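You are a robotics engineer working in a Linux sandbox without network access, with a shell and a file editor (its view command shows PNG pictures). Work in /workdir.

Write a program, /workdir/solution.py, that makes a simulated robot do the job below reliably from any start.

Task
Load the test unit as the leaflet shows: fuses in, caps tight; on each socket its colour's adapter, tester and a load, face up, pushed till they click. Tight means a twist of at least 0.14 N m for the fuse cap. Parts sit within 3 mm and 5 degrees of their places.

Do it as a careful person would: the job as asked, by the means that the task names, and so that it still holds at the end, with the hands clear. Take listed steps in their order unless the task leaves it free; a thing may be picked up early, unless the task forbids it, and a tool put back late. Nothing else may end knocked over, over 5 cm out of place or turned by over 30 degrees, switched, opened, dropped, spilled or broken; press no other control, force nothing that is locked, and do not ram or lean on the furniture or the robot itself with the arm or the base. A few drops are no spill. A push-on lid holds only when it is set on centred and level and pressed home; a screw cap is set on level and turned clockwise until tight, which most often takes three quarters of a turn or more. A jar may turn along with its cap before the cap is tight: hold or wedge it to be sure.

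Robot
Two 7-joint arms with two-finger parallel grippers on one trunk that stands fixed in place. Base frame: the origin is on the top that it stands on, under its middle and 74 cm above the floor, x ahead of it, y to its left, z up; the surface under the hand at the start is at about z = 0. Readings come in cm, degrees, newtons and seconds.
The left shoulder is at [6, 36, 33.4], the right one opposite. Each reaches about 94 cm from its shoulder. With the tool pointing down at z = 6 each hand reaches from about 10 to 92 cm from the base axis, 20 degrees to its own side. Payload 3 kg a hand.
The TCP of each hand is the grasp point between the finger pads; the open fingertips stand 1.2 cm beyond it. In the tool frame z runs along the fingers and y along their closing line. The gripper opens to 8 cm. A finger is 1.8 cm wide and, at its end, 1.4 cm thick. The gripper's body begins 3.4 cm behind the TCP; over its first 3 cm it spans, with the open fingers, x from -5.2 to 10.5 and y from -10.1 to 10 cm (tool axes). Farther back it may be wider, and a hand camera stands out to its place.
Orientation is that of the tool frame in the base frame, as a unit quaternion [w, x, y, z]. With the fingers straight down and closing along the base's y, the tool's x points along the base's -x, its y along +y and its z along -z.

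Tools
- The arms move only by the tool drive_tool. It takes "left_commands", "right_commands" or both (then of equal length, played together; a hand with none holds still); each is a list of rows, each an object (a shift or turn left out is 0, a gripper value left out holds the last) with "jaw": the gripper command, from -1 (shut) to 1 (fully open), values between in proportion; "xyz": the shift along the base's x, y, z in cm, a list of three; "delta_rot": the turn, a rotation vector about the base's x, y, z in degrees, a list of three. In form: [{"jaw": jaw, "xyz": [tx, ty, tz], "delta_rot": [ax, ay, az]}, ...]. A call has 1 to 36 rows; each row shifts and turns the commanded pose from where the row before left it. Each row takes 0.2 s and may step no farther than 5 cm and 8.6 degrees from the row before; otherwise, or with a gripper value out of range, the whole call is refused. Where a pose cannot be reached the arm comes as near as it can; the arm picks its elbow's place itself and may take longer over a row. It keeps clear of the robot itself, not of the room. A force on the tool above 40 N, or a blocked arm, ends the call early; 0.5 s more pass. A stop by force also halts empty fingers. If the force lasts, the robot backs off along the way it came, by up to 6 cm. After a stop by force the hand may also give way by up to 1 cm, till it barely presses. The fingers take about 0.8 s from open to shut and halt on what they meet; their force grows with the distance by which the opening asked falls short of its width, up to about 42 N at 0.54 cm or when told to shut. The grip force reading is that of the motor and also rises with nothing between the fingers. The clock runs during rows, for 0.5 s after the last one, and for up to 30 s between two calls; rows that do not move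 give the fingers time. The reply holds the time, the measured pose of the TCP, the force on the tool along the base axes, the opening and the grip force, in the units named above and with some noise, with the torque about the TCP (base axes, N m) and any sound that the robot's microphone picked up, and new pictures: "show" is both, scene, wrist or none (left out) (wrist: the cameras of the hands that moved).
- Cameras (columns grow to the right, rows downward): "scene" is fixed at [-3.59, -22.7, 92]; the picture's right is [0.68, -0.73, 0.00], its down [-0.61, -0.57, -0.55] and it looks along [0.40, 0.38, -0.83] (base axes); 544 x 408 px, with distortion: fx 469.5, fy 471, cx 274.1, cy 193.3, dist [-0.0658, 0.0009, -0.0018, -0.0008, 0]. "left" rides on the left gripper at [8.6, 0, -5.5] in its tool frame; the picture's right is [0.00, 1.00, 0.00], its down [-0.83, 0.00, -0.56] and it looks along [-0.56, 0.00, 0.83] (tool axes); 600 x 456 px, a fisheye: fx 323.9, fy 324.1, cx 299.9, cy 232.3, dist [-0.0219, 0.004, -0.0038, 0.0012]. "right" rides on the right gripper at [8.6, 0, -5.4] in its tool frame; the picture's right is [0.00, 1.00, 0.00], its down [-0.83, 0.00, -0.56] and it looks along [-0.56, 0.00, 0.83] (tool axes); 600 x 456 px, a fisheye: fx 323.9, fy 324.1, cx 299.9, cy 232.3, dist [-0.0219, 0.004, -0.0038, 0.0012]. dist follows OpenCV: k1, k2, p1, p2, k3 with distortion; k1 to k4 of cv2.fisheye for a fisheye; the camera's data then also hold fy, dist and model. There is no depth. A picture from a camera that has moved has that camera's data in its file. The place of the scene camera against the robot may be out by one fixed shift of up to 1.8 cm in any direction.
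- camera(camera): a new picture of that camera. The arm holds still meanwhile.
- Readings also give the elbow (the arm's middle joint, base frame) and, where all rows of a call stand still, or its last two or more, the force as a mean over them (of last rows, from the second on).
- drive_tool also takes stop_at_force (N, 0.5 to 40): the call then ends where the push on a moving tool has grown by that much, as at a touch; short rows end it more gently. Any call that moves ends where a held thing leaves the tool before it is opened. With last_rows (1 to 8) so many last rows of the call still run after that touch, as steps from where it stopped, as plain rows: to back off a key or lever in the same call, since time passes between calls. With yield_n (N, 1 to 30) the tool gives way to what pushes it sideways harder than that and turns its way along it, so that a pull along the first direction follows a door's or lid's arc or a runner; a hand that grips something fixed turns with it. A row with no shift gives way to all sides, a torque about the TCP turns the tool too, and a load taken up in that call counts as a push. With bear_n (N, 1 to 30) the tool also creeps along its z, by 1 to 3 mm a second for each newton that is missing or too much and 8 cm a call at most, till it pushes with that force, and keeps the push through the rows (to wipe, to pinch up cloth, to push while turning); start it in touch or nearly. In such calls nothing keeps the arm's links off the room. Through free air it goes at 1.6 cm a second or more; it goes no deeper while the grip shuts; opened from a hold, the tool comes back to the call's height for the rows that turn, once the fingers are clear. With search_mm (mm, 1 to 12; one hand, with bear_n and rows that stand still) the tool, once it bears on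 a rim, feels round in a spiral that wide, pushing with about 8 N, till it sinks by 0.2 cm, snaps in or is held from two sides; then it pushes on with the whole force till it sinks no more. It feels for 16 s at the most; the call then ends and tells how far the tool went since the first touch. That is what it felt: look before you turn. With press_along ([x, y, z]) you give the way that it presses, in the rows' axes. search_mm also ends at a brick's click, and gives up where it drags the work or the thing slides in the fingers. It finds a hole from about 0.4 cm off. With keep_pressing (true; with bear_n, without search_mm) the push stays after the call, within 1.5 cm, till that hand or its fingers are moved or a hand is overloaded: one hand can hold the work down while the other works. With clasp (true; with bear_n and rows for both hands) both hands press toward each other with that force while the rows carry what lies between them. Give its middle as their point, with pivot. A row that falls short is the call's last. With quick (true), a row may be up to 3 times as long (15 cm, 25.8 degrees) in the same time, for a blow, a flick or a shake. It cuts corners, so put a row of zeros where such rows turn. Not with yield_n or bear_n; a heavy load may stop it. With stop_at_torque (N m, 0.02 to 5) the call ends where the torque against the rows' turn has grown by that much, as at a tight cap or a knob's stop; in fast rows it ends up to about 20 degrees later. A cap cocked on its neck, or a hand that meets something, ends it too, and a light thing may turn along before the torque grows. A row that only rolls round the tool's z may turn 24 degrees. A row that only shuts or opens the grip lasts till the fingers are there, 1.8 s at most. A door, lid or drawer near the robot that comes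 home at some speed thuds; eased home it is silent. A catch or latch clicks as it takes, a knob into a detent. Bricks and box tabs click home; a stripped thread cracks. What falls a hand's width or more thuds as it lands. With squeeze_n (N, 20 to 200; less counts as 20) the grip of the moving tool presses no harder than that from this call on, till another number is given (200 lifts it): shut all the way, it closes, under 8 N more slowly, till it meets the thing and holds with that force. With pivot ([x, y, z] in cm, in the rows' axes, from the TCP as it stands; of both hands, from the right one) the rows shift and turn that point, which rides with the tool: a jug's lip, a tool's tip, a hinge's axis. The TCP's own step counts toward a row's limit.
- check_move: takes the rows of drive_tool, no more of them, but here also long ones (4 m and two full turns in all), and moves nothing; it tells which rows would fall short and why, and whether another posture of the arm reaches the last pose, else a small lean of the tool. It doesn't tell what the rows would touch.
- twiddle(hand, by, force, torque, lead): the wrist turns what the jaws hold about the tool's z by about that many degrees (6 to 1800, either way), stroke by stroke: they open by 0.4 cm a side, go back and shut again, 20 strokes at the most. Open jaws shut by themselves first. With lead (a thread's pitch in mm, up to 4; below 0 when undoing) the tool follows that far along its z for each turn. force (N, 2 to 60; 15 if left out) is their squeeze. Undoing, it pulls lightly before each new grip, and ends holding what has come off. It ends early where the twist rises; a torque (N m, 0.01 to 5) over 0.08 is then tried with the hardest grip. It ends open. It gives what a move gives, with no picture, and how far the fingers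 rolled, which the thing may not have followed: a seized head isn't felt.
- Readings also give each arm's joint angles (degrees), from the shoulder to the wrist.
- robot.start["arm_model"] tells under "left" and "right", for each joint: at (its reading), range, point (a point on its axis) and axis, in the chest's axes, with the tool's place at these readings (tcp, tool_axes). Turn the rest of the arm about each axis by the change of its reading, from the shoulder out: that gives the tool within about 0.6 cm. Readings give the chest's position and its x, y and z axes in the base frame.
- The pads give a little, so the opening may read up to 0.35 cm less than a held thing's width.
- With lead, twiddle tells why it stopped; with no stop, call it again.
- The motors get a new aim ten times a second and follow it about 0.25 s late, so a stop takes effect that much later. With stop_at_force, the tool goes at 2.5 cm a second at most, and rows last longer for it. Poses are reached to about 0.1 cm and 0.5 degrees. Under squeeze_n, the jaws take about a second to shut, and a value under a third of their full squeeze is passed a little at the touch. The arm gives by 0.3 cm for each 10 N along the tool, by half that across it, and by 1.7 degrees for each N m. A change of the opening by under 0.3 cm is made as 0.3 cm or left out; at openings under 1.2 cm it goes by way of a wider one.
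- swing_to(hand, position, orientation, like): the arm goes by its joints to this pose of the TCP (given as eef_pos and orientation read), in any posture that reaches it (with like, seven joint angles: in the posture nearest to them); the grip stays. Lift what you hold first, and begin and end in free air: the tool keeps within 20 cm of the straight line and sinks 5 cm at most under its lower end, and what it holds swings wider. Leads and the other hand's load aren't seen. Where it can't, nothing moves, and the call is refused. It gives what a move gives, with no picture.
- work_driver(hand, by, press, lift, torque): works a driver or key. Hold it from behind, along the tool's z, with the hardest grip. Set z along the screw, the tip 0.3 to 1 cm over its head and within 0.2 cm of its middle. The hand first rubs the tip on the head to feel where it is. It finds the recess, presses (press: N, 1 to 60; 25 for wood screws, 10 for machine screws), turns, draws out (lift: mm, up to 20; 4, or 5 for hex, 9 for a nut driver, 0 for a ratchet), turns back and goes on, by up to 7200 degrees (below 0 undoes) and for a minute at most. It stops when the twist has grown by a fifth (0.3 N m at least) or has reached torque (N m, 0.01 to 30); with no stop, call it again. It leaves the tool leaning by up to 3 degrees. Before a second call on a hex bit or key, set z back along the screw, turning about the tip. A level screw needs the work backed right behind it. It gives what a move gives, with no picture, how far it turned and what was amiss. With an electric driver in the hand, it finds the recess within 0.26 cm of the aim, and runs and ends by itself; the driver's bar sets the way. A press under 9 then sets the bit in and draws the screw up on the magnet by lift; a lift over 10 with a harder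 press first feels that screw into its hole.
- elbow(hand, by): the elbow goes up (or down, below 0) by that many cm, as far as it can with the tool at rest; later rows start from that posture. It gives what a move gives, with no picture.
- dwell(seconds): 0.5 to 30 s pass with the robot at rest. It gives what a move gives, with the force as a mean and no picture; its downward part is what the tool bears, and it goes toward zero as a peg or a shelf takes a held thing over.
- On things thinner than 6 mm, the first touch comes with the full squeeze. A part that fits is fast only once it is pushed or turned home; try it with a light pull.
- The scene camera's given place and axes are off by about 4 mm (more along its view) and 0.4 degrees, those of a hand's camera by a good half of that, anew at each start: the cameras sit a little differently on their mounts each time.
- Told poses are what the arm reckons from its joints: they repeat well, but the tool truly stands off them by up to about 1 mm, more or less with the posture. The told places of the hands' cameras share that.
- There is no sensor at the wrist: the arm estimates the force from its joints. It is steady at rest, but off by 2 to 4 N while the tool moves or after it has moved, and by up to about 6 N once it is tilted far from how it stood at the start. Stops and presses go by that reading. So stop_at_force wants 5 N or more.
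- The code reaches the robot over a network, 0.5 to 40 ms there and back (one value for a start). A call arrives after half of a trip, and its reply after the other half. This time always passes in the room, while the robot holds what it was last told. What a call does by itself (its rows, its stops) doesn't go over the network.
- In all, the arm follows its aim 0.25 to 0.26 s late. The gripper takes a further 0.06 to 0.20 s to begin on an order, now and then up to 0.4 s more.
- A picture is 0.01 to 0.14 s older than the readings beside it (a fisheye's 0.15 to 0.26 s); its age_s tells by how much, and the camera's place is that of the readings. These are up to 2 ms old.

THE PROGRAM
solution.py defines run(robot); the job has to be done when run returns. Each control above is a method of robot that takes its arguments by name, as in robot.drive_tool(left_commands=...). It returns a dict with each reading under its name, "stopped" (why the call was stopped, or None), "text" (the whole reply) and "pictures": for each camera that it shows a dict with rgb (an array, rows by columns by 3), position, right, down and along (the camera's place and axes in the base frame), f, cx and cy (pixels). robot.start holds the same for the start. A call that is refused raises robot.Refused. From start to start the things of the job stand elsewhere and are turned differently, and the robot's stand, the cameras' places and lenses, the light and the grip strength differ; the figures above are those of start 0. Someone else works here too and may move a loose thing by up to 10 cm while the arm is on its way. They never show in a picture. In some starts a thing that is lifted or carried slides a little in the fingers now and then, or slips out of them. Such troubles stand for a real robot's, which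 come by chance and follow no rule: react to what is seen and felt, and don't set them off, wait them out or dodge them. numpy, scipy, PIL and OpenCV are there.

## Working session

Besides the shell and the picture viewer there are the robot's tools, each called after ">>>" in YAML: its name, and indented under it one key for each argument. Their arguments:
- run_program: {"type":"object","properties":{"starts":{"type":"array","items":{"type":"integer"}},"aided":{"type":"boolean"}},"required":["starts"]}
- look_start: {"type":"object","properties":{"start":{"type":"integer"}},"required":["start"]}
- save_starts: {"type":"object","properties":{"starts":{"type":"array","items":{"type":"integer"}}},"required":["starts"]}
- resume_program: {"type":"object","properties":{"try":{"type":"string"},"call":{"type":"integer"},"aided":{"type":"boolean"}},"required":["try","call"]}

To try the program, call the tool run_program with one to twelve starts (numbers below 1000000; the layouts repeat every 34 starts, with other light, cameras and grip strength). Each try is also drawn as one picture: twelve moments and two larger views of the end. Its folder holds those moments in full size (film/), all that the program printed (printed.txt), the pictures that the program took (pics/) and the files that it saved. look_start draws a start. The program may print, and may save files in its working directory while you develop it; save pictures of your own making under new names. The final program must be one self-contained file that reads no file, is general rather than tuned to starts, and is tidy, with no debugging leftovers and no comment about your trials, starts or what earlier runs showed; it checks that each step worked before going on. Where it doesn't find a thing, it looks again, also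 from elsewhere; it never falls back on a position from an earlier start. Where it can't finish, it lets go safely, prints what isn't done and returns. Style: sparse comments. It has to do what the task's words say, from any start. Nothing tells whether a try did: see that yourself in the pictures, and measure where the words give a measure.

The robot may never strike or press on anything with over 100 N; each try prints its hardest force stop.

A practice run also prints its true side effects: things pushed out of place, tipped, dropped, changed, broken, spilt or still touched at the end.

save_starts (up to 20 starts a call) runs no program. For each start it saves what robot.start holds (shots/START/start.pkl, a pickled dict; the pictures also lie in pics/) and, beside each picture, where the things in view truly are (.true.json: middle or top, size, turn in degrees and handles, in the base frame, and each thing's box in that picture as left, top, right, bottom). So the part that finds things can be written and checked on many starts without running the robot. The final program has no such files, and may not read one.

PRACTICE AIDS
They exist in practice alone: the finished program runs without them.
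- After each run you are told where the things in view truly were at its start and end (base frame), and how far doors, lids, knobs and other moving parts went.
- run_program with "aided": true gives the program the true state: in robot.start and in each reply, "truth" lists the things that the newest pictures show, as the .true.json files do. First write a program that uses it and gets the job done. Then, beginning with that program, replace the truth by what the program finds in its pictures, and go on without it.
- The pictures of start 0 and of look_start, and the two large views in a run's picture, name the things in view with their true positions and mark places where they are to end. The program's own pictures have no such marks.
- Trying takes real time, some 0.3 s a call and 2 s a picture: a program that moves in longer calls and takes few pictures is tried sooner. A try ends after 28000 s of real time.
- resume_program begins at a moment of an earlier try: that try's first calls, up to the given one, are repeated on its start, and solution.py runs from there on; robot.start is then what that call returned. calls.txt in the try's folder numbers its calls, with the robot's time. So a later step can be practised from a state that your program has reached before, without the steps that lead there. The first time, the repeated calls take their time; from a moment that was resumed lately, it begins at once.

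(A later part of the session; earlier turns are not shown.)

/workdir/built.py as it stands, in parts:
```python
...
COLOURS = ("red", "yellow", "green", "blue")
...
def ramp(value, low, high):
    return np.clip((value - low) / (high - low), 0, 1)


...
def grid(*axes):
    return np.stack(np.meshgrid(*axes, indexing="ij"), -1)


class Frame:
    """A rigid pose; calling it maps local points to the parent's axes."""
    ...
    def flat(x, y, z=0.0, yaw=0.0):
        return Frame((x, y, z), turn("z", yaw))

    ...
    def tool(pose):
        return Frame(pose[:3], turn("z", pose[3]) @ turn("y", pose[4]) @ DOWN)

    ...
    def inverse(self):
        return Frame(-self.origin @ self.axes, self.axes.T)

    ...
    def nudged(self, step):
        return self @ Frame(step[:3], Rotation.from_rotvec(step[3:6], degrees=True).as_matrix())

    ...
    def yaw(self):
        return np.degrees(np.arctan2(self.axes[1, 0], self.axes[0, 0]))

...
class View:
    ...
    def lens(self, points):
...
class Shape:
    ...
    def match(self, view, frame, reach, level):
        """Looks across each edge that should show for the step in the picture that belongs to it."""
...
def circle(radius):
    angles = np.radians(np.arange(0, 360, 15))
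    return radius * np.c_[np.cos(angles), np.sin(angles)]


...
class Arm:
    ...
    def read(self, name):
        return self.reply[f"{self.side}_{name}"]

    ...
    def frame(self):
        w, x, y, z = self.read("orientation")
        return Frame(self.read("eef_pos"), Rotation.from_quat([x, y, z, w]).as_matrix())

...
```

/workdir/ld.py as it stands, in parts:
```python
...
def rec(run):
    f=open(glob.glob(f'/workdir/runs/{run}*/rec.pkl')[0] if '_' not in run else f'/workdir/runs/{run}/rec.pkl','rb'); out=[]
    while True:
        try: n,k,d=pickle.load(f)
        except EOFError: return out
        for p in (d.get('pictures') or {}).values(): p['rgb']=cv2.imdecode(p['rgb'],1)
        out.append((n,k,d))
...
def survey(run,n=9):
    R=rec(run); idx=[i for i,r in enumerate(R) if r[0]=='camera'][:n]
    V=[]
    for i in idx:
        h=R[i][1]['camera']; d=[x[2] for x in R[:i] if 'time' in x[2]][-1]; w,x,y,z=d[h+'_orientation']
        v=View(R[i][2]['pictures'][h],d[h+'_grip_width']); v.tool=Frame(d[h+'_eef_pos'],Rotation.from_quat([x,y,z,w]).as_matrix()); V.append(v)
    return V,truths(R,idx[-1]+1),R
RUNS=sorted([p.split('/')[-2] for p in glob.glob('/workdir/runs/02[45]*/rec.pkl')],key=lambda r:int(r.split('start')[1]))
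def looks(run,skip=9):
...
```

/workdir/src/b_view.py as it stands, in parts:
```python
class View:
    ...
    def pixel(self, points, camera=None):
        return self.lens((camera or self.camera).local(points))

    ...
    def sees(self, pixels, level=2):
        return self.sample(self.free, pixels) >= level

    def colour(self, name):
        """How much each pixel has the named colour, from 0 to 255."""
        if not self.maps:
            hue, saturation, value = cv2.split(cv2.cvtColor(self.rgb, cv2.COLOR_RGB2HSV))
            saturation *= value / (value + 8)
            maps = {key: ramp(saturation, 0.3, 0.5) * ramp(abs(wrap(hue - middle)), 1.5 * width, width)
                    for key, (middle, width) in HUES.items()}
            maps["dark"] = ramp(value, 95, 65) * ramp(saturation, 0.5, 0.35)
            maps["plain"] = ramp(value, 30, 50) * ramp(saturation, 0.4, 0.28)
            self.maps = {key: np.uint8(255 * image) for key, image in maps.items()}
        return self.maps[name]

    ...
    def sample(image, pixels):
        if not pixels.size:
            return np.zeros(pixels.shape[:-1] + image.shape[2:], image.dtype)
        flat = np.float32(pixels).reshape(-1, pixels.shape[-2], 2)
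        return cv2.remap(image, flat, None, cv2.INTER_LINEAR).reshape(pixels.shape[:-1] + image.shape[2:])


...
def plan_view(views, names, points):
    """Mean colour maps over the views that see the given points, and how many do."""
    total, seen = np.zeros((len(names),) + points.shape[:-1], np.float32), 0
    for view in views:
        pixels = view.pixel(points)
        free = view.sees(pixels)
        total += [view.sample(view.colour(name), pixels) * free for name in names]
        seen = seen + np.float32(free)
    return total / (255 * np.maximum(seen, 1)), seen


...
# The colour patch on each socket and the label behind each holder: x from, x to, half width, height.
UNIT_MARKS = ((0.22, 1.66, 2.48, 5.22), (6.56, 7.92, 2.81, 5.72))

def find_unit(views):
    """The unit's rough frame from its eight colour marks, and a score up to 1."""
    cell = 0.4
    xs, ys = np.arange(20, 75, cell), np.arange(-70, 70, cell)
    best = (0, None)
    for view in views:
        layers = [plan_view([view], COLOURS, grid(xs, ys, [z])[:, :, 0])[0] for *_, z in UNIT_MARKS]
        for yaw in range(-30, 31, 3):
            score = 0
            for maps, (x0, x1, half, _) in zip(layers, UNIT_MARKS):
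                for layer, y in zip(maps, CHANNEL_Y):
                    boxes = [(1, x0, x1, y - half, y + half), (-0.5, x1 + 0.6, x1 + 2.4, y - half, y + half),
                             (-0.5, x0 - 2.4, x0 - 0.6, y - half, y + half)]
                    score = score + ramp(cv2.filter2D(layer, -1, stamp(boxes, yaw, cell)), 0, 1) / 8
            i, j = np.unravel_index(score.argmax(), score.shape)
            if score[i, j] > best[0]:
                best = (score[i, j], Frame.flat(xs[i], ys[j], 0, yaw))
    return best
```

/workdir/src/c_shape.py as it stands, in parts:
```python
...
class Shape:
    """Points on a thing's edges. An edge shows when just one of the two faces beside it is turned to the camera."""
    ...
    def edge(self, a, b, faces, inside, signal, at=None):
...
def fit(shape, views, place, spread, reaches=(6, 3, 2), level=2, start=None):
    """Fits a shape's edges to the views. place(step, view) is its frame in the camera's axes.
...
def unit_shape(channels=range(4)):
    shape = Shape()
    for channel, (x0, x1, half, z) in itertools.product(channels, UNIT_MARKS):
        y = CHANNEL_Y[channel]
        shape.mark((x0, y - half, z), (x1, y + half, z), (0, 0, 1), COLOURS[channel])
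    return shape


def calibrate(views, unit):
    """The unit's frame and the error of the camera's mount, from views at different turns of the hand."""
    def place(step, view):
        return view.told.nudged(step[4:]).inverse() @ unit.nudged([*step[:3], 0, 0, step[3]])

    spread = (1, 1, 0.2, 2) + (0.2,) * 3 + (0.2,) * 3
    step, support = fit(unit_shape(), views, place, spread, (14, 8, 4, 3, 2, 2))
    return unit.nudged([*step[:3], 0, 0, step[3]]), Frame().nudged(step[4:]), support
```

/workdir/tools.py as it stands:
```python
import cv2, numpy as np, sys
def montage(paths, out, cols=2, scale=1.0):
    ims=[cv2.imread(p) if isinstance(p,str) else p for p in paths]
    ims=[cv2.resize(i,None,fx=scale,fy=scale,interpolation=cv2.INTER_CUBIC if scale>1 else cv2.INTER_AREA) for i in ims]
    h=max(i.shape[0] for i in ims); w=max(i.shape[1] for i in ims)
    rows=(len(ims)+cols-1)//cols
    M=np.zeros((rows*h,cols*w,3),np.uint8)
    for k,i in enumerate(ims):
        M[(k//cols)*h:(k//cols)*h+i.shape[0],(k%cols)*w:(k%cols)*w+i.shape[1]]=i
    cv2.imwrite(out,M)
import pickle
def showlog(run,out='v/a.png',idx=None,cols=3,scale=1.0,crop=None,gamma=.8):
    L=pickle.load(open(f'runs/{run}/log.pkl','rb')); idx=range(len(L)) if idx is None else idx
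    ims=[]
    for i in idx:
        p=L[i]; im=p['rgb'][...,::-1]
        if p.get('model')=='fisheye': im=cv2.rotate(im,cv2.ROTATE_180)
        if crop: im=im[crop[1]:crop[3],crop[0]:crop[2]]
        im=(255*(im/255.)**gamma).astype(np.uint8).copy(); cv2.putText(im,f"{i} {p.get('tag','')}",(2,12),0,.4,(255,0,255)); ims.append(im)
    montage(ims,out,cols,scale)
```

>>> run_program:
  starts: [23,25,26,27,28,29,30,31,32,33]
  aided: true

```text
start 23: the program ran to its end; ended at 26 s after 20 calls; force stops 0; side effects: none; picture: runs/027_start23/film.png
truly, at the start (base frame, cm): cartridge fuse middle [46.2, 54.1, 1.9], turned 105.0 degrees; cartridge fuse middle [29.6, 19.8, 1.9], turned 173.0 degrees; cartridge fuse middle [13.8, 20.9, 1.9], turned -116.0 degrees; cartridge fuse middle [44.5, 36.2, 1.9], turned 75.0 degrees; power adapter middle [37.9, 39.4, 1.6], turned -93.0 degrees; usb tester middle [21.0, -8.6, 0.8], turned -88.0 degrees; load resistor middle [14.4, 7.8, 1.0], turned -72.0 degrees; fuse cap middle [38.2, 23.2, 1.4], turned 122.0 degrees; power adapter middle [27.8, 40.6, 1.6], turned -98.0 degrees; usb tester middle [28.3, 11.4, 0.8], turned -54.0 degrees; load resistor middle [35.9, -10.3, 1.0], turned -63.0 degrees; fuse cap middle [42.6, 14.7, 1.4], turned 63.0 degrees; power adapter middle [37.8, 45.6, 1.6], turned -88.0 degrees; usb tester middle [32.0, -3.8, 0.8], turned -83.0 degrees; load resistor middle [43.0, -1.3, 1.0], turned -104.0 degrees; fuse cap middle [35.8, 14.2, 1.4], turned -134.0 degrees
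truly, at the end (base frame, cm): cartridge fuse middle [46.2, 54.1, 1.9], turned 105.0 degrees; cartridge fuse middle [29.6, 19.8, 1.9], turned 173.0 degrees; cartridge fuse middle [13.8, 20.9, 1.9], turned -116.0 degrees; cartridge fuse middle [44.5, 36.2, 1.9], turned 75.0 degrees; power adapter middle [37.9, 39.4, 1.6], turned -93.0 degrees; usb tester middle [21.0, -8.6, 0.8], turned -88.0 degrees; load resistor middle [14.4, 7.8, 1.0], turned -72.0 degrees; fuse cap middle [38.2, 23.2, 1.4], turned 122.0 degrees; power adapter middle [27.8, 40.6, 1.6], turned -98.0 degrees; usb tester middle [28.3, 11.4, 0.8], turned -54.0 degrees; load resistor middle [35.9, -10.3, 1.0], turned -63.0 degrees; fuse cap middle [42.6, 14.7, 1.4], turned 63.0 degrees; power adapter middle [37.8, 45.6, 1.6], turned -88.0 degrees; usb tester middle [32.0, -3.8, 0.8], turned -83.0 degrees; load resistor middle [43.0, -1.3, 1.0], turned -104.0 degrees; fuse cap middle [35.8, 14.2, 1.4], turned -134.0 degrees

start 25: the program ran to its end; ended at 28 s after 20 calls; force stops 0; side effects: none; picture: runs/027_start25/film.png
truly, at the start (base frame, cm): cartridge fuse middle [31.3, 6.8, 1.9], turned 130.0 degrees; cartridge fuse middle [15.4, -3.8, 1.9], turned -157.0 degrees; cartridge fuse middle [41.3, 17.5, 1.9], turned 43.0 degrees; cartridge fuse middle [38.3, 20.5, 1.9], turned -4.0 degrees; power adapter middle [37.1, 39.3, 1.6], turned -84.0 degrees; usb tester middle [23.2, -10.8, 0.8], turned -109.0 degrees; load resistor middle [22.0, -4.0, 1.0], turned -85.0 degrees; fuse cap middle [42.8, 30.0, 1.4], turned 92.0 degrees; power adapter middle [28.6, 40.0, 1.6], turned -94.0 degrees; usb tester middle [27.1, 14.7, 0.8], turned -115.0 degrees; load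 resistor middle [35.4, -11.8, 1.0], turned -87.0 degrees; fuse cap middle [13.5, 11.5, 1.4], turned 118.0 degrees; power adapter middle [38.5, 46.4, 1.6], turned -83.0 degrees; usb tester middle [26.8, 2.3, 0.8], turned -100.0 degrees; load resistor middle [44.0, 0.4, 1.0], turned -82.0 degrees; fuse cap middle [57.0, 48.2, 1.4], turned -22.0 degrees
truly, at the end (base frame, cm): cartridge fuse middle [31.3, 6.8, 1.9], turned 130.0 degrees; cartridge fuse middle [15.4, -3.8, 1.9], turned -157.0 degrees; cartridge fuse middle [41.3, 17.5, 1.9], turned 43.0 degrees; cartridge fuse middle [38.3, 20.5, 1.9], turned -4.0 degrees; power adapter middle [37.1, 39.3, 1.6], turned -84.0 degrees; usb tester middle [23.2, -10.8, 0.8], turned -109.0 degrees; load resistor middle [22.0, -4.0, 1.0], turned -85.0 degrees; fuse cap middle [42.8, 30.0, 1.4], turned 92.0 degrees; power adapter middle [28.6, 40.0, 1.6], turned -94.0 degrees; usb tester middle [27.1, 14.7, 0.8], turned -115.0 degrees; load resistor middle [35.4, -11.8, 1.0], turned -87.0 degrees; fuse cap middle [13.5, 11.5, 1.4], turned 118.0 degrees; power adapter middle [38.5, 46.4, 1.6], turned -83.0 degrees; usb tester middle [26.8, 2.3, 0.8], turned -100.0 degrees; load resistor middle [44.0, 0.4, 1.0], turned -82.0 degrees; fuse cap middle [57.0, 48.2, 1.4], turned -22.0 degrees

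start 26: the program ran to its end; ended at 27 s after 20 calls; force stops 0; side effects: none; picture: runs/027_start26/film.png
truly, at the start (base frame, cm): cartridge fuse middle [40.6, 19.9, 1.9], turned 39.0 degrees; cartridge fuse middle [45.9, 12.4, 1.9], turned -109.0 degrees; cartridge fuse middle [36.6, 28.5, 1.9], turned 145.0 degrees; cartridge fuse middle [27.8, 21.4, 1.9], turned -98.0 degrees; power adapter middle [38.0, 39.8, 1.6], turned -85.0 degrees; usb tester middle [27.6, -12.7, 0.8], turned -110.0 degrees; load resistor middle [23.8, -2.8, 1.0], turned -84.0 degrees; fuse cap middle [8.6, 9.2, 1.4], turned 152.0 degrees; power adapter middle [29.0, 40.2, 1.6], turned -93.0 degrees; usb tester middle [25.4, 6.3, 0.8], turned -71.0 degrees; load resistor middle [39.6, -12.9, 1.0], turned -104.0 degrees; fuse cap middle [40.9, 14.9, 1.4], turned 151.0 degrees; power adapter middle [38.4, 47.0, 1.6], turned -87.0 degrees; usb tester middle [32.4, -5.0, 0.8], turned -83.0 degrees; load resistor middle [43.0, 1.4, 1.0], turned -87.0 degrees; fuse cap middle [54.6, 45.4, 1.4], turned -48.0 degrees
truly, at the end (base frame, cm): cartridge fuse middle [40.6, 19.9, 1.9], turned 39.0 degrees; cartridge fuse middle [36.6, 28.5, 1.9], turned 145.0 degrees; cartridge fuse middle [27.8, 21.4, 1.9], turned -98.0 degrees; power adapter middle [38.0, 39.8, 1.6], turned -85.0 degrees; usb tester middle [27.6, -12.7, 0.8], turned -110.0 degrees; load resistor middle [23.8, -2.8, 1.0], turned -84.0 degrees; fuse cap middle [8.6, 9.2, 1.4], turned 152.0 degrees; power adapter middle [29.0, 40.2, 1.6], turned -93.0 degrees; usb tester middle [25.4, 6.3, 0.8], turned -71.0 degrees; load resistor middle [39.6, -12.9, 1.0], turned -104.0 degrees; fuse cap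 middle [40.9, 14.9, 1.4], turned 151.0 degrees; power adapter middle [38.4, 47.0, 1.6], turned -87.0 degrees; usb tester middle [32.4, -5.0, 0.8], turned -83.0 degrees; load resistor middle [43.0, 1.4, 1.0], turned -87.0 degrees; fuse cap middle [54.6, 45.4, 1.4], turned -48.0 degrees; power adapter middle [29.0, 47.2, 1.6], turned -93.0 degrees

start 27: the program ran to its end; ended at 25 s after 20 calls; force stops 0; side effects: none; picture: runs/027_start27/film.png
truly, at the start (base frame, cm): cartridge fuse middle [34.5, -20.2, 1.9], turned -53.0 degrees; cartridge fuse middle [42.7, -30.8, 1.9], turned -145.0 degrees; cartridge fuse middle [21.1, -25.9, 1.9], turned -173.0 degrees; power adapter middle [38.1, 0.0, 1.6], turned -78.0 degrees; usb tester middle [29.1, -50.6, 0.8], turned -116.0 degrees; load resistor middle [26.2, -43.2, 1.0], turned -71.0 degrees; fuse cap middle [27.2, -35.4, 1.4], turned 76.0 degrees; power adapter middle [28.6, 0.0, 1.6], turned -94.0 degrees; usb tester middle [19.3, -34.7, 0.8], turned -74.0 degrees; load resistor middle [37.7, -53.4, 1.0], turned -100.0 degrees; fuse cap middle [14.8, -22.8, 1.4], turned -142.0 degrees; power adapter middle [38.4, 7.0, 1.6], turned -87.0 degrees; usb tester middle [37.6, -46.0, 0.8], turned -98.0 degrees; load resistor middle [44.8, -41.0, 1.0], turned -90.0 degrees; fuse cap middle [32.2, -27.9, 1.4], turned -174.0 degrees; power adapter middle [26.7, 6.3, 1.6], turned -90.0 degrees
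truly, at the end (base frame, cm): cartridge fuse middle [34.5, -20.2, 1.9], turned -53.0 degrees; cartridge fuse middle [9.1, -5.8, 1.9], turned -123.0 degrees; cartridge fuse middle [42.7, -30.8, 1.9], turned -145.0 degrees; cartridge fuse middle [21.1, -25.9, 1.9], turned -173.0 degrees; power adapter middle [38.1, 0.0, 1.6], turned -78.0 degrees; usb tester middle [29.1, -50.6, 0.8], turned -116.0 degrees; load resistor middle [26.2, -43.2, 1.0], turned -71.0 degrees; fuse cap middle [27.2, -35.4, 1.4], turned 76.0 degrees; power adapter middle [28.6, 0.0, 1.6], turned -94.0 degrees; usb tester middle [19.3, -34.7, 0.8], turned -74.0 degrees; load resistor middle [37.7, -53.4, 1.0], turned -100.0 degrees; fuse cap middle [14.8, -22.8, 1.4], turned -142.0 degrees; power adapter middle [38.4, 7.0, 1.6], turned -87.0 degrees; usb tester middle [37.6, -46.0, 0.8], turned -98.0 degrees; load resistor middle [44.8, -41.0, 1.0], turned -90.0 degrees; fuse cap middle [32.2, -27.9, 1.4], turned -174.0 degrees

start 28: the program ran to its end; ended at 26 s after 20 calls; force stops 0; side effects: none; picture: runs/027_start28/film.png
truly, at the start (base frame, cm): cartridge fuse middle [52.8, 44.6, 1.9], turned -141.0 degrees; cartridge fuse middle [40.9, 18.8, 1.9], turned 18.0 degrees; cartridge fuse middle [15.0, 8.7, 1.9], turned -16.0 degrees; cartridge fuse middle [37.1, 5.1, 1.9], turned 71.0 degrees; power adapter middle [37.1, 40.0, 1.6], turned -92.0 degrees; usb tester middle [26.1, -13.1, 0.8], turned -101.0 degrees; load resistor middle [23.8, -2.7, 1.0], turned -80.0 degrees; fuse cap middle [17.4, -1.1, 1.4], turned 14.0 degrees; power adapter middle [26.6, 40.3, 1.6], turned -100.0 degrees; usb tester middle [26.3, 13.6, 0.8], turned -50.0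 degrees; load resistor middle [34.7, -12.9, 1.0], turned -108.0 degrees; fuse cap middle [35.1, 20.6, 1.4], turned -151.0 degrees; power adapter middle [38.4, 47.0, 1.6], turned -87.0 degrees; usb tester middle [32.4, -5.7, 0.8], turned -79.0 degrees; load resistor middle [50.1, -2.1, 1.0], turned -80.0 degrees; fuse cap middle [48.3, 58.5, 1.4], turned -15.0 degrees
truly, at the end (base frame, cm): cartridge fuse middle [52.8, 44.6, 1.9], turned -141.0 degrees; cartridge fuse middle [40.9, 18.8, 1.9], turned 18.0 degrees; cartridge fuse middle [15.0, 8.7, 1.9], turned -16.0 degrees; cartridge fuse middle [37.1, 5.1, 1.9], turned 71.0 degrees; power adapter middle [37.1, 40.0, 1.6], turned -92.0 degrees; usb tester middle [26.1, -13.1, 0.8], turned -101.0 degrees; load resistor middle [23.8, -2.7, 1.0], turned -80.0 degrees; fuse cap middle [17.4, -1.1, 1.4], turned 14.0 degrees; power adapter middle [26.6, 40.3, 1.6], turned -100.0 degrees; usb tester middle [26.3, 13.6, 0.8], turned -50.0 degrees; load resistor middle [34.7, -12.9, 1.0], turned -108.0 degrees; fuse cap middle [35.1, 20.6, 1.4], turned -151.0 degrees; power adapter middle [38.4, 47.0, 1.6], turned -87.0 degrees; usb tester middle [32.4, -5.7, 0.8], turned -79.0 degrees; load resistor middle [50.1, -2.1, 1.0], turned -80.0 degrees; fuse cap middle [48.3, 58.5, 1.4], turned -15.0 degrees

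start 29: the program ran to its end; ended at 27 s after 20 calls; force stops 0; side effects: none; picture: runs/027_start29/film.png
truly, at the start (base frame, cm): cartridge fuse middle [41.7, -17.7, 1.9], turned -143.0 degrees; cartridge fuse middle [30.8, -26.0, 1.9], turned 142.0 degrees; cartridge fuse middle [24.7, -29.1, 1.9], turned -64.0 degrees; cartridge fuse middle [31.8, -29.3, 1.9], turned 118.0 degrees; power adapter middle [37.9, 0.0, 1.6], turned -80.0 degrees; usb tester middle [23.2, -52.0, 0.8], turned -80.0 degrees; load resistor middle [24.0, -44.1, 1.0], turned -90.0 degrees; fuse cap middle [12.6, -2.9, 1.4], turned 122.0 degrees; power adapter middle [28.6, 0.0, 1.6], turned -94.0 degrees; usb tester middle [25.8, -33.2, 0.8], turned -85.0 degrees; load resistor middle [35.7, -47.8, 1.0], turned -87.0 degrees; fuse cap middle [43.4, -27.6, 1.4], turned -98.0 degrees; power adapter middle [38.1, 7.0, 1.6], turned -89.0 degrees; usb tester middle [45.8, -39.2, 0.8], turned -123.0 degrees; load resistor middle [37.2, -29.8, 1.0], turned -51.0 degrees; fuse cap middle [16.3, -17.0, 1.4], turned 132.0 degrees
truly, at the end (base frame, cm): cartridge fuse middle [41.7, -17.7, 1.9], turned -143.0 degrees; cartridge fuse middle [30.8, -26.0, 1.9], turned 142.0 degrees; cartridge fuse middle [24.7, -29.1, 1.9], turned -64.0 degrees; cartridge fuse middle [31.8, -29.3, 1.9], turned 118.0 degrees; power adapter middle [37.9, 0.0, 1.6], turned -80.0 degrees; usb tester middle [23.2, -52.0, 0.8], turned -80.0 degrees; load resistor middle [24.0, -44.1, 1.0], turned -90.0 degrees; fuse cap middle [12.6, -2.9, 1.4], turned 122.0 degrees; power adapter middle [28.6, 0.0, 1.6], turned -94.0 degrees; usb tester middle [25.8, -33.2, 0.8], turned -85.0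 degrees; load resistor middle [35.7, -47.8, 1.0], turned -87.0 degrees; fuse cap middle [43.4, -27.6, 1.4], turned -98.0 degrees; power adapter middle [38.1, 7.0, 1.6], turned -89.0 degrees; usb tester middle [45.8, -39.2, 0.8], turned -123.0 degrees; load resistor middle [37.2, -29.8, 1.0], turned -51.0 degrees; fuse cap middle [16.3, -17.0, 1.4], turned 132.0 degrees

start 30: the program ran to its end; ended at 25 s after 20 calls; force stops 0; side effects: none; picture: runs/027_start30/film.png
truly, at the start (base frame, cm): cartridge fuse middle [55.9, 13.2, 1.9], turned 63.0 degrees; cartridge fuse middle [50.0, 7.1, 1.9], turned -141.0 degrees; cartridge fuse middle [22.7, 4.4, 2.1], turned 0.0 degrees; cartridge fuse middle [26.0, -22.9, 1.9], turned 26.0 degrees; power adapter middle [37.7, -0.5, 1.6], turned -95.0 degrees; usb tester middle [17.7, -42.9, 0.8], turned -74.0 degrees; load resistor middle [31.7, -32.5, 1.0], turned -97.0 degrees; fuse cap middle [29.7, -18.2, 1.4], turned -49.0 degrees; power adapter middle [28.6, 0.5, 1.6], turned -89.0 degrees; usb tester middle [19.9, -27.5, 0.8], turned -76.0 degrees; load resistor middle [34.5, -48.6, 1.0], turned -104.0 degrees; power adapter middle [38.4, 7.0, 1.6], turned -87.0 degrees; usb tester middle [27.1, -41.9, 0.8], turned -86.0 degrees; load resistor middle [44.7, -39.3, 1.0], turned -113.0 degrees; fuse cap middle [38.5, -15.4, 1.4], turned -80.0 degrees; power adapter middle [29.0, 7.2, 1.6], turned -93.0 degrees
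truly, at the end (base frame, cm): cartridge fuse middle [55.9, 13.2, 1.9], turned 63.0 degrees; cartridge fuse middle [50.0, 7.1, 1.9], turned -141.0 degrees; cartridge fuse middle [22.7, 4.4, 2.1], turned 0.0 degrees; cartridge fuse middle [26.0, -22.9, 1.9], turned 26.0 degrees; power adapter middle [37.7, -0.5, 1.6], turned -95.0 degrees; usb tester middle [17.7, -42.9, 0.8], turned -74.0 degrees; load resistor middle [31.7, -32.5, 1.0], turned -97.0 degrees; fuse cap middle [29.7, -18.2, 1.4], turned -49.0 degrees; power adapter middle [28.6, 0.5, 1.6], turned -89.0 degrees; usb tester middle [19.9, -27.5, 0.8], turned -76.0 degrees; load resistor middle [34.5, -48.6, 1.0], turned -104.0 degrees; fuse cap middle [14.6, -21.0, 1.4], turned -84.0 degrees; power adapter middle [38.4, 7.0, 1.6], turned -87.0 degrees; usb tester middle [27.1, -41.9, 0.8], turned -86.0 degrees; load resistor middle [44.7, -39.3, 1.0], turned -113.0 degrees; fuse cap middle [38.5, -15.4, 1.4], turned -80.0 degrees

start 31: the program ran to its end; ended at 27 s after 20 calls; force stops 0; side effects: none; picture: runs/027_start31/film.png
truly, at the start (base frame, cm): cartridge fuse middle [26.0, 32.9, 1.9], turned 94.0 degrees; cartridge fuse middle [31.7, 28.3, 1.9], turned -100.0 degrees; cartridge fuse middle [44.3, 15.4, 1.9], turned -33.0 degrees; cartridge fuse middle [49.3, 44.6, 1.9], turned -88.0 degrees; power adapter middle [37.0, 39.1, 1.6], turned -88.0 degrees; usb tester middle [15.1, 0.4, 0.8], turned -66.0 degrees; load resistor middle [26.9, -2.6, 1.0], turned -91.0 degrees; fuse cap middle [22.9, 9.8, 1.4], turned 19.0 degrees; power adapter middle [26.8, 40.0, 1.6], turned -93.0 degrees; usb tester middle [30.9, 15.3, 0.8], turned -83.0 degrees; load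 resistor middle [45.9, -13.4, 1.0], turned -90.0 degrees; fuse cap middle [9.7, 16.2, 1.4], turned -38.0 degrees; power adapter middle [38.4, 47.0, 1.6], turned -87.0 degrees; usb tester middle [35.7, -3.2, 0.8], turned -107.0 degrees; load resistor middle [43.8, -0.3, 1.0], turned -64.0 degrees; fuse cap middle [40.0, 21.3, 1.4], turned -4.0 degrees
truly, at the end (base frame, cm): cartridge fuse middle [26.0, 32.9, 1.9], turned 94.0 degrees; cartridge fuse middle [31.7, 28.3, 1.9], turned -100.0 degrees; cartridge fuse middle [44.3, 15.4, 1.9], turned -33.0 degrees; cartridge fuse middle [49.3, 44.6, 1.9], turned -88.0 degrees; power adapter middle [37.0, 39.1, 1.6], turned -88.0 degrees; usb tester middle [15.1, 0.4, 0.8], turned -66.0 degrees; load resistor middle [26.9, -2.6, 1.0], turned -91.0 degrees; fuse cap middle [22.9, 9.8, 1.4], turned 19.0 degrees; power adapter middle [26.8, 40.0, 1.6], turned -93.0 degrees; usb tester middle [30.9, 15.3, 0.8], turned -83.0 degrees; load resistor middle [45.9, -13.4, 1.0], turned -90.0 degrees; fuse cap middle [9.7, 16.2, 1.4], turned -38.0 degrees; power adapter middle [38.4, 47.0, 1.6], turned -87.0 degrees; usb tester middle [35.7, -3.2, 0.8], turned -107.0 degrees; load resistor middle [43.8, -0.3, 1.0], turned -64.0 degrees; fuse cap middle [40.0, 21.3, 1.4], turned -4.0 degrees

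start 32: the program ran to its end; ended at 28 s after 20 calls; force stops 0; side effects: none; picture: runs/027_start32/film.png
truly, at the start (base frame, cm): cartridge fuse middle [40.7, 20.5, 1.9], turned -31.0 degrees; cartridge fuse middle [30.6, 28.4, 1.9], turned 149.0 degrees; cartridge fuse middle [43.3, 7.6, 1.9], turned -174.0 degrees; cartridge fuse middle [26.8, -7.9, 1.9], turned -162.0 degrees; power adapter middle [37.6, 40.2, 1.6], turned -104.0 degrees; usb tester middle [14.8, 2.6, 0.8], turned -131.0 degrees; load resistor middle [26.1, -2.4, 1.0], turned -94.0 degrees; fuse cap middle [15.6, 20.7, 1.4], turned 130.0 degrees; power adapter middle [28.1, 40.2, 1.6], turned -93.0 degrees; usb tester middle [24.3, 8.8, 0.8], turned -59.0 degrees; load resistor middle [34.9, -11.5, 1.0], turned -126.0 degrees; fuse cap middle [31.9, 23.5, 1.4], turned -128.0 degrees; power adapter middle [38.4, 47.0, 1.6], turned -87.0 degrees; usb tester middle [35.6, -2.1, 0.8], turned -99.0 degrees; load resistor middle [47.7, -2.0, 1.0], turned -103.0 degrees; fuse cap middle [40.9, 15.4, 1.4], turned 72.0 degrees
truly, at the end (base frame, cm): cartridge fuse middle [40.7, 20.5, 1.9], turned -31.0 degrees; cartridge fuse middle [30.6, 28.4, 1.9], turned 149.0 degrees; cartridge fuse middle [43.3, 7.6, 1.9], turned -174.0 degrees; cartridge fuse middle [26.8, -7.9, 1.9], turned -162.0 degrees; power adapter middle [37.6, 40.2, 1.6], turned -104.0 degrees; usb tester middle [14.8, 2.6, 0.8], turned -131.0 degrees; load resistor middle [26.1, -2.4, 1.0], turned -94.0 degrees; fuse cap middle [15.6, 20.7, 1.4], turned 130.0 degrees; power adapter middle [28.1, 40.2, 1.6], turned -93.0 degrees; usb tester middle [24.3, 8.8, 0.8], turned -59.0 degrees;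 load resistor middle [34.9, -11.5, 1.0], turned -126.0 degrees; fuse cap middle [31.9, 23.5, 1.4], turned -128.0 degrees; power adapter middle [38.4, 47.0, 1.6], turned -87.0 degrees; usb tester middle [35.6, -2.1, 0.8], turned -99.0 degrees; load resistor middle [47.7, -2.0, 1.0], turned -103.0 degrees; fuse cap middle [40.9, 15.4, 1.4], turned 72.0 degrees

start 33: the program ran to its end; ended at 25 s after 20 calls; force stops 0; side effects: none; picture: runs/027_start33/film.png
truly, at the start (base frame, cm): cartridge fuse middle [26.9, -19.6, 1.9], turned 23.0 degrees; cartridge fuse middle [42.7, -15.3, 1.9], turned 50.0 degrees; cartridge fuse middle [43.5, -30.4, 1.9], turned -60.0 degrees; cartridge fuse middle [32.7, -21.0, 1.9], turned -57.0 degrees; power adapter middle [38.0, -0.2, 1.6], turned -85.0 degrees; usb tester middle [25.2, -43.1, 0.8], turned -94.0 degrees; load resistor middle [28.3, -29.5, 1.0], turned -68.0 degrees; fuse cap middle [37.6, -26.2, 1.4], turned -83.0 degrees; power adapter middle [28.5, -0.1, 1.6], turned -95.0 degrees; usb tester middle [18.7, -32.9, 0.8], turned -81.0 degrees; load resistor middle [36.1, -48.3, 1.0], turned -97.0 degrees; fuse cap middle [26.9, -49.6, 1.4], turned 123.0 degrees; power adapter middle [38.9, 6.8, 1.6], turned -86.0 degrees; usb tester middle [35.2, -43.3, 0.8], turned -88.0 degrees; load resistor middle [43.7, -39.8, 1.0], turned -108.0 degrees; fuse cap middle [38.7, -10.6, 1.4], turned -68.0 degrees
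truly, at the end (base frame, cm): cartridge fuse middle [26.9, -19.6, 1.9], turned 23.0 degrees; cartridge fuse middle [42.7, -15.3, 1.9], turned 50.0 degrees; cartridge fuse middle [43.5, -30.4, 1.9], turned -60.0 degrees; cartridge fuse middle [32.7, -21.0, 1.9], turned -57.0 degrees; power adapter middle [38.0, -0.2, 1.6], turned -85.0 degrees; usb tester middle [25.2, -43.1, 0.8], turned -94.0 degrees; load resistor middle [28.3, -29.5, 1.0], turned -68.0 degrees; fuse cap middle [37.6, -26.2, 1.4], turned -83.0 degrees; power adapter middle [28.5, -0.1, 1.6], turned -95.0 degrees; usb tester middle [18.7, -32.9, 0.8], turned -81.0 degrees; load resistor middle [36.1, -48.3, 1.0], turned -97.0 degrees; fuse cap middle [26.9, -49.6, 1.4], turned 123.0 degrees; power adapter middle [38.9, 6.8, 1.6], turned -86.0 degrees; usb tester middle [35.2, -43.3, 0.8], turned -88.0 degrees; load resistor middle [43.7, -39.8, 1.0], turned -108.0 degrees; fuse cap middle [38.7, -10.6, 1.4], turned -68.0 degrees
```

```bash
cd /workdir && python3 - <<'E'
s=open('src/b_view.py').read()
s=s.replace("UNIT_MARKS = ((0.22, 1.66, 2.48, 5.22), (6.56, 7.92, 2.81, 5.72))","UNIT_MARKS = ((0.22, 1.66, 2.485, 5.32), (6.56, 7.94, 2.82, 5.82))")
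s=s.replace("""            self.maps = {key""","""            grey = np.uint8(np.clip(self.rgb.mean(2), 0, 255))
            around = np.float32(cv2.medianBlur(grey, 27))
            maps["speck"] = ramp(abs(grey - around) / (around + 20), 0.03, 0.15) * maps["plain"]
            self.maps = {key""")
s=s.replace("""    \"\"\"Mean colour maps over the views that see the given points, and how many do.\"\"\"
    total, seen = np.zeros((len(names),) + points.shape[:-1], np.float32), 0
    for view in views:
        pixels = view.pixel(points)
        free = view.sees(pixels)
        total += [view.sample(view.colour(name), pixels) * free for name in names]
        seen = seen + np.float32(free)
    return total / (255 * np.maximum(seen, 1)), seen
""","""    \"\"\"Mean colour maps over the views that see the given points; near views count more.\"\"\"
    total, weights = np.zeros((len(names),) + points.shape[:-1], np.float32), 1e-3
    for view in views:
        pixels = view.pixel(points)
        weight = np.float32(view.sees(pixels) * (900 / ((points - view.camera.origin) ** 2).sum(-1)) ** 1.5)
        total += [view.sample(view.colour(name), pixels) * weight for name in names]
        weights = weights + weight
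    return total / (255 * weights)
""")
s=s.replace("plan_view([view], COLOURS, grid(xs, ys, [z])[:, :, 0])[0] for","plan_view([view], COLOURS, grid(xs, ys, [z])[:, :, 0]) for")
open('src/b_view.py','w').write(s)
s=open('src/c_shape.py').read()
i=s.index("def calibrate(")
s=s[:i]+'''def find_mount(views):
    """The error of the camera's mount, from the outline of the open finger pads."""
    pads, face = Shape(), ((1, 0, 0), (0, 0, 0))
    for side in (-1, 1):
        inner, outer = 4.1 * side, 4.97 * side
        corners = [(-1.07, inner, -0.43), (-1.07, outer, -0.43), (0.9, outer, -0.43), (0.9, outer, 0.98),
                   (0.9, inner, 0.98)]
        for a, b in zip(corners, corners[1:]):
            pads.edge(a, b, face, (0.9, inner, -0.2), "dark", np.linspace(0.2, 0.8, 6))
    step, support = fit(pads, views, lambda step, view: view.told.nudged(step).inverse() @ view.tool,
                        (0.25, 0.25, 0.35, 0.2, 0.2, 0.2), (16, 10, 6, 4, 3), level=1)
    return Frame().nudged(step), support


def fit_flat(shape, views, frame, spread=(0.5, 0.5, 0.1, 10), reaches=(6, 3, 2), level=2):
    """Fits a thing that stands level, by x, y, z and yaw."""
    def moved(step):
        return frame.nudged([*step[:3], 0, 0, step[3]])

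    step, support = fit(shape, views, lambda step, view: view.camera.inverse() @ moved(step), spread, reaches, level)
    return moved(step), support


'''
open('src/c_shape.py','w').write(s)
s=open('ld.py').read()
s=s.replace("glob.glob('/workdir/runs/02[45]*/rec.pkl')","glob.glob('/workdir/runs/02[4567]*/rec.pkl')")
s+='''
def calibrated(run):
    V,T,R=survey(run); m,sup=find_mount(V)
    for v in V: v.camera=v.told@m
    y=min((20,-20,30),key=lambda y:abs(y-np.mean([t['centre'][1] for t in T if t['name']=='power adapter'])+23.5))
    u,s2=fit_flat(unit_shape(),V,Frame.flat(45,y),(1,1,.1,2),(10,5,3,2))
    return V,T,u,m,sup,s2
'''
open('ld.py','w').write(s)
E
cat > t5.py <<'E'
from ld import *
old={r:m for r,m,_,_ in pickle.load(open('ba.pkl','rb'))}
for r in RUNS:
    t=time.time(); V,T,u,m,s,s2=calibrated(r)
    print(r,len(T),'%.2f %.2f'%(s,s2),u.origin,'%.2f'%u.yaw,m.origin,old[r].origin if r in old else '','%.1f'%(time.time()-t))
E
python3 t5.py
```

```text
026_start0 16 0.68 0.97 [44.93 20.    0.03] 0.11 [-0.38 -0.07 -0.24]  0.4
025_start1 16 0.69 0.93 [45.06 19.89  0.07] -0.05 [ 0.04 -0.14 -0.02] [ 0.02 -0.12 -0.02] 0.6
025_start2 16 0.66 0.66 [ 45.   -20.1   -0.06] 0.10 [-0.    0.22 -0.43] [-0.04  0.19 -0.41] 0.6
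025_start3 16 0.72 0.84 [45.09 19.94 -0.04] -0.09 [ 0.41 -0.32 -0.3 ] [ 0.41 -0.32 -0.29] 0.6
025_start4 16 0.60 0.65 [ 44.96 -20.06   0.07] 0.28 [-0.24 -0.02 -0.17] [-0.34 -0.02 -0.14] 0.4
025_start5 16 0.59 0.62 [44.89 20.11  0.12] 0.31 [-0.32 -0.11 -0.46] [-0.42 -0.08 -0.46] 0.5
025_start6 16 0.70 0.97 [44.93 19.94  0.06] 0.04 [ 0.06  0.09 -0.41] [ 0.02  0.1  -0.4 ] 0.4
025_start7 16 0.56 0.77 [ 44.98 -20.02  -0.01] -0.08 [ 0.16 -0.2   0.34] [ 0.23 -0.25  0.36] 0.4
024_start8 16 0.69 0.84 [44.89 19.95  0.12] 0.18 [-0.05  0.02 -0.11] [ 0.    0.05 -0.12] 0.3
025_start9 17 0.58 0.93 [ 44.96 -20.08  -0.04] 0.00 [0.2  0.06 0.  ] [0.21 0.02 0.02] 0.4
025_start10 16 0.73 0.81 [45.07 20.1  -0.07] 0.04 [ 0.04 -0.11 -0.37] [ 0.03 -0.15 -0.35] 0.3
025_start11 17 0.52 0.81 [ 45.16 -20.02  -0.07] -0.04 [ 0.07 -0.13  0.29] [ 0.08 -0.16  0.31] 0.4
025_start12 16 0.63 0.99 [ 44.89 -19.96   0.01] 0.11 [-0.14 -0.06  0.46] [-0.12 -0.06  0.48] 0.4
025_start13 16 0.63 0.76 [45.18 20.09  0.01] 0.16 [-0.01 -0.17  0.46] [-0.   -0.16  0.46] 0.4
026_start14 16 0.64 0.83 [ 45.02 -19.97  -0.01] -0.02 [-0.11  0.2   0.08]  0.2
026_start15 16 0.74 0.84 [ 45.06 -19.97   0.13] -0.14 [ 0.23 -0.06  0.11]  0.3
026_start16 16 0.68 0.76 [ 44.92 -19.98  -0.  ] -0.01 [ 0.18 -0.25 -0.17]  0.3
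026_start17 17 0.68 0.79 [ 44.96 -19.97   0.01] 0.13 [-0.09  0.04 -0.19]  0.3
026_start18 16 0.69 0.74 [44.88 30.01  0.09] 0.20 [-0.31 -0.14  0.21]  0.3
026_start19 16 0.60 0.67 [44.93 20.08  0.3 ] 0.25 [-0.05 -0.04 -0.5 ]  0.3
026_start20 16 0.66 0.99 [44.94 20.02  0.09] 0.13 [-0.17 -0.01 -0.2 ]  0.3
026_start21 16 0.59 0.77 [44.95 29.93  0.08] 0.09 [ 0.13 -0.25 -0.51]  0.2
026_start22 17 0.62 0.74 [ 45.02 -19.95   0.04] 0.13 [-0.17 -0.01  0.12]  0.3
027_start23 16 0.26 0.58 [45.38 20.48 -0.6 ] -0.39 [-0.16  0.11 -0.02]  0.3
024_start24 17 0.68 0.91 [ 45.05 -19.99  -0.04] 0.02 [-0.03 -0.1  -0.14] [-0.02 -0.13 -0.12] 0.4
027_start25 16 0.62 0.82 [44.89 19.98  0.  ] 0.24 [-0.21  0.07 -0.13]  0.4
027_start26 16 0.63 0.74 [44.96 19.96  0.03] -0.07 [ 0.16 -0.1  -0.63]  0.4
027_start27 17 0.39 0.55 [ 44.33 -19.53   0.78] -0.17 [ 0.13 -0.46 -0.11]  0.3
027_start28 16 0.65 0.79 [44.93 19.91  0.11] 0.03 [-0.06  0.06 -0.31]  0.3
027_start29 16 0.65 0.92 [ 45.03 -20.11   0.1 ] -0.04 [-0.04 -0.29  0.25]  0.3
027_start30 17 0.65 0.87 [ 45.14 -20.02  -0.03] 0.18 [ 0.09 -0.28 -0.47]  0.3
027_start31 16 0.75 0.82 [45.1  20.07  0.  ] 0.02 [ 0.14 -0.4  -0.63]  0.3
027_start32 16 0.59 0.69 [45.06 19.93  0.01] -0.11 [-0.03 -0.09  0.12]  0.4
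027_start33 16 0.63 0.84 [ 44.83 -20.     0.03] 0.13 [ 0.09  0.06 -0.27]  0.4
```

```bash
cd /workdir && cat > t5.py <<'E'
from ld import *
C=np.array([(-1.07,4.1,-.43),(-1.07,4.97,-.43),(.9,4.97,-.43),(.9,4.97,.98),(.9,4.1,.98)])
def mk(C):
    pads,face=Shape(),((1,0,0),(0,0,0))
    for side in(-1,1):
        c=C*(1,side,1)
        for a,b in zip(c,c[1:]): pads.edge(a,b,face,(.9,4.1*side,-.2),'dark',np.linspace(.2,.8,6))
    return pads
D=[]
for r,m,_,_ in pickle.load(open('ba.pkl','rb')):
    V,T,R=survey(r)
    for v in V[::2]: v.free=v.free; D.append((v,(v.told@m).inverse()@v.tool))
free=[(0,2),(1,1),(1,2),(2,1),(2,2),(3,1),(3,2),(4,2)]
for it in range(3):
    s=mk(C); M=[]
    for v,F in D:
        P,A,Tg,w=s.match(v,F,4,1); idx=np.array([np.flatnonzero((s.samples[:,0]==p).all(1))[0] for p in P]); M.append((idx,A,Tg,w))
    def cc(x):
        c=C.copy()
        for (i,j),d in zip(free,x): c[i,j]+=d
        return c
    def res(x):
        P=mk(cc(x)).samples[:,0]
        return np.concatenate([((v.lens(F(P[idx]))-Tg)*A).sum(1)*w for (v,F),(idx,A,Tg,w) in zip(D,M)])
    o=least_squares(res,np.zeros(8),loss='cauchy',f_scale=.7); C=cc(o.x); print(np.median(abs(o.fun)),C.round(3).tolist())
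E
python3 t5.py
```

```text
0.5736613819074997 [[-1.07, 4.1, -0.415], [-1.07, 4.965, -0.435], [0.9, 4.974, -0.421], [0.9, 4.957, 0.98], [0.9, 4.1, 0.974]]
0.5621452140113707 [[-1.07, 4.1, -0.416], [-1.07, 4.966, -0.434], [0.9, 4.975, -0.421], [0.9, 4.956, 0.981], [0.9, 4.1, 0.973]]
0.5609030847083674 [[-1.07, 4.1, -0.416], [-1.07, 4.965, -0.435], [0.9, 4.974, -0.421], [0.9, 4.956, 0.982], [0.9, 4.1, 0.973]]
```

```bash
cd /workdir && python3 - <<'E'
s=open('src/c_shape.py').read()
i=s.index("def find_mount(")
s=s[:i]+'''def pad_shape():
    shape = Shape()
    for side in (-1, 1):
        inner, outer = 4.1 * side, 4.97 * side
        corners = [(-1.07, inner, -0.43), (-1.07, outer, -0.43), (0.9, outer, -0.43), (0.9, outer, 0.98),
                   (0.9, inner, 0.98)]
        for a, b in zip(corners, corners[1:]):
            shape.edge(a, b, ((1, 0, 0), (0, 0, 0)), (0.9, inner, -0.2), "dark", np.linspace(0.2, 0.8, 6))
    return shape


def calibrate(views, unit):
    """The unit's frame, the error of the camera's mount and the support for both.

    The open finger pads tell where the camera sits; the unit, seen from several sides, tells how it is turned.
    """
    def pads(step, view):
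        return view.told.nudged(step).inverse() @ view.tool

    def camera(step, view):
        return view.tool.nudged([0, 0, 0, *step[4:]]) @ pads(seat, view).inverse()

    def marks(step, view):
        return camera(step, view).inverse() @ unit.nudged([*step[:3], 0, 0, step[3]])

    shape, spread = pad_shape(), (0.25, 0.25, 0.35, 0.2, 0.2, 0.2)
    tries = [fit(shape, views[::2], pads, spread, (10, 6, 4), 1, (x, y, 0, 0, 0, 0))
             for x, y in itertools.product((-0.35, 0, 0.35), repeat=2)]
    seat, sure = fit(shape, views, pads, spread, (4, 3), 1, max(tries, key=lambda found: found[1])[0])
    step, support = fit(unit_shape(), views, marks, (1, 1, 0.03, 2, 0.2, 0.2, 0.03), (14, 8, 4, 3, 2))
    mount = views[0].told.inverse() @ camera(step, views[0])
    return Frame.flat(*unit(step[:3])[:2], 0, unit.yaw + step[3]), mount, min(sure, support)


def fit_flat(shape, views, frame, spread=(0.5, 0.5, 0.1, 10), reaches=(6, 3, 2), level=2):
    """Fits a thing that stands level, by x, y, z and yaw."""
    def moved(step):
        return frame.nudged([*step[:3], 0, 0, step[3]])

    step, support = fit(shape, views, lambda step, view: view.camera.inverse() @ moved(step), spread, reaches, level)
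    return moved(step), support


'''
open('src/c_shape.py','w').write(s)
s=open('ld.py').read()
i=s.index("def calibrated")
s=s[:i]+'''def calibrated(run):
    V,T,R=survey(run)
    y=min((20,-20,30),key=lambda y:abs(y-np.mean([t['centre'][1] for t in T if t['name']=='power adapter'])+23.5))
    u,m,sup=calibrate(V,Frame.flat(45.3,y+.3))
    for v in V: v.camera=v.told@m
    return V,T,u,m,sup
'''
open('ld.py','w').write(s)
E
cat > t5.py <<'E'
from ld import *
for r in RUNS:
    t=time.time(); V,T,u,m,s=calibrated(r); u2,s2=fit_flat(unit_shape(),V,u)
    print(r[4:],'%.2f %.2f'%(s,s2),u.origin[:2],'%.2f %.2f'%(u.yaw,u2.origin[2]),end=' | ')
E
python3 t5.py
```

```text
start0 0.68 0.99 [44.95 20.04] 0.12 0.04 | start1 0.69 0.93 [45.07 19.88] -0.04 0.07 | start2 0.66 0.81 [ 45.11 -19.93] -0.02 0.01 | start3 0.72 0.92 [45.13 19.89] -0.04 0.06 | start4 0.60 0.78 [ 45.11 -19.73] -0.11 0.03 | start5 0.59 0.68 [44.97 20.29] -0.04 0.08 | start6 0.70 0.98 [44.91 19.97] 0.03 -0.04 | start7 0.56 0.95 [ 45.11 -20.17] -0.13 0.01 | start8 0.69 0.93 [44.85 19.88] 0.15 0.05 | start9 0.58 0.98 [ 45.   -20.11] 0.02 0.02 | start10 0.73 0.95 [45.14 20.15] 0.05 0.10 | start11 0.52 0.89 [ 45.19 -20.01] -0.03 0.12 | start12 0.63 0.99 [ 44.88 -19.94] 0.08 -0.01 | start13 0.63 0.91 [45.24 20.13] 0.12 0.16 | start14 0.64 0.92 [ 45.05 -20.05] 0.07 0.03 | start15 0.74 0.90 [ 45.11 -20.06] -0.09 0.11 | start16 0.68 0.87 [ 45.02 -20.11] -0.05 0.04 | start17 0.68 0.96 [ 45.05 -19.85] 0.09 0.06 | start18 0.70 0.82 [45.05 30.18] 0.19 0.11 | start19 0.60 0.90 [44.92 20.02] 0.07 0.07 | start20 0.65 0.98 [44.94 20.04] 0.08 0.06 | start21 0.59 0.94 [44.97 29.81] 0.05 0.04 | start22 0.62 0.91 [ 44.9  -19.76] 0.11 0.02 | start23 0.29 0.85 [45.22 20.16] -0.04 -0.33 | start24 0.68 0.98 [ 45.08 -19.99] -0.05 0.12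 | start25 0.62 0.97 [44.88 20.09] 0.05 0.00 | start26 0.63 0.86 [45.06 19.84] -0.04 0.10 | start27 0.66 0.84 [ 45.06 -19.92] 0.13 0.03 | start28 0.65 0.94 [45.03 19.82] -0.15 0.10 | start29 0.65 0.97 [ 45.07 -20.14] -0.05 0.14 | start30 0.65 0.90 [ 45.16 -19.98] 0.12 0.05 | start31 0.75 0.92 [45.13 20.03] 0.01 0.13 | start32 0.59 0.77 [45.13 19.84] -0.04 0.09 | start33 0.63 0.93 [ 44.89 -19.93] 0.03 0.05 | 
```

```bash
cd /workdir && cat >> ld.py <<'E'
def overlay(v,shape,F,level=2,k=3,crop=True,reach=3,pad=25):
    "F in camera axes"
    P,A,Tg,w=shape.match(v,F,reach,level); px=v.lens(F(P))
    im=cv2.resize(np.uint8(255*np.clip(v.rgb/230,0,1)**.7)[...,::-1],None,fx=k,fy=k,interpolation=cv2.INTER_CUBIC)
    for p,t in zip(px,w): cv2.circle(im,tuple(np.int32((p+.5)*k).tolist()),1,(255,0,255) if t>.5 else (255,255,0),-1)
    if crop and len(px):
        a=np.int32(np.maximum(px.min(0)-pad,0)*k); b=np.int32((px.max(0)+pad)*k); im=im[a[1]:b[1],a[0]:b[0]]
    return cv2.rotate(im,cv2.ROTATE_180)
def R_(n): return [r for r in RUNS if r.endswith('start%d'%n)][0]
E
python3 -c "
from ld import *
V,T,u,m,s=calibrated(R_(23)); print(m.origin)
montage([overlay(v,pad_shape(),v.camera.inverse()@v.tool,1) for v in V[:3]],'v/a.png',1)"
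```

```text
[-0.23  0.02 -0.22]
```

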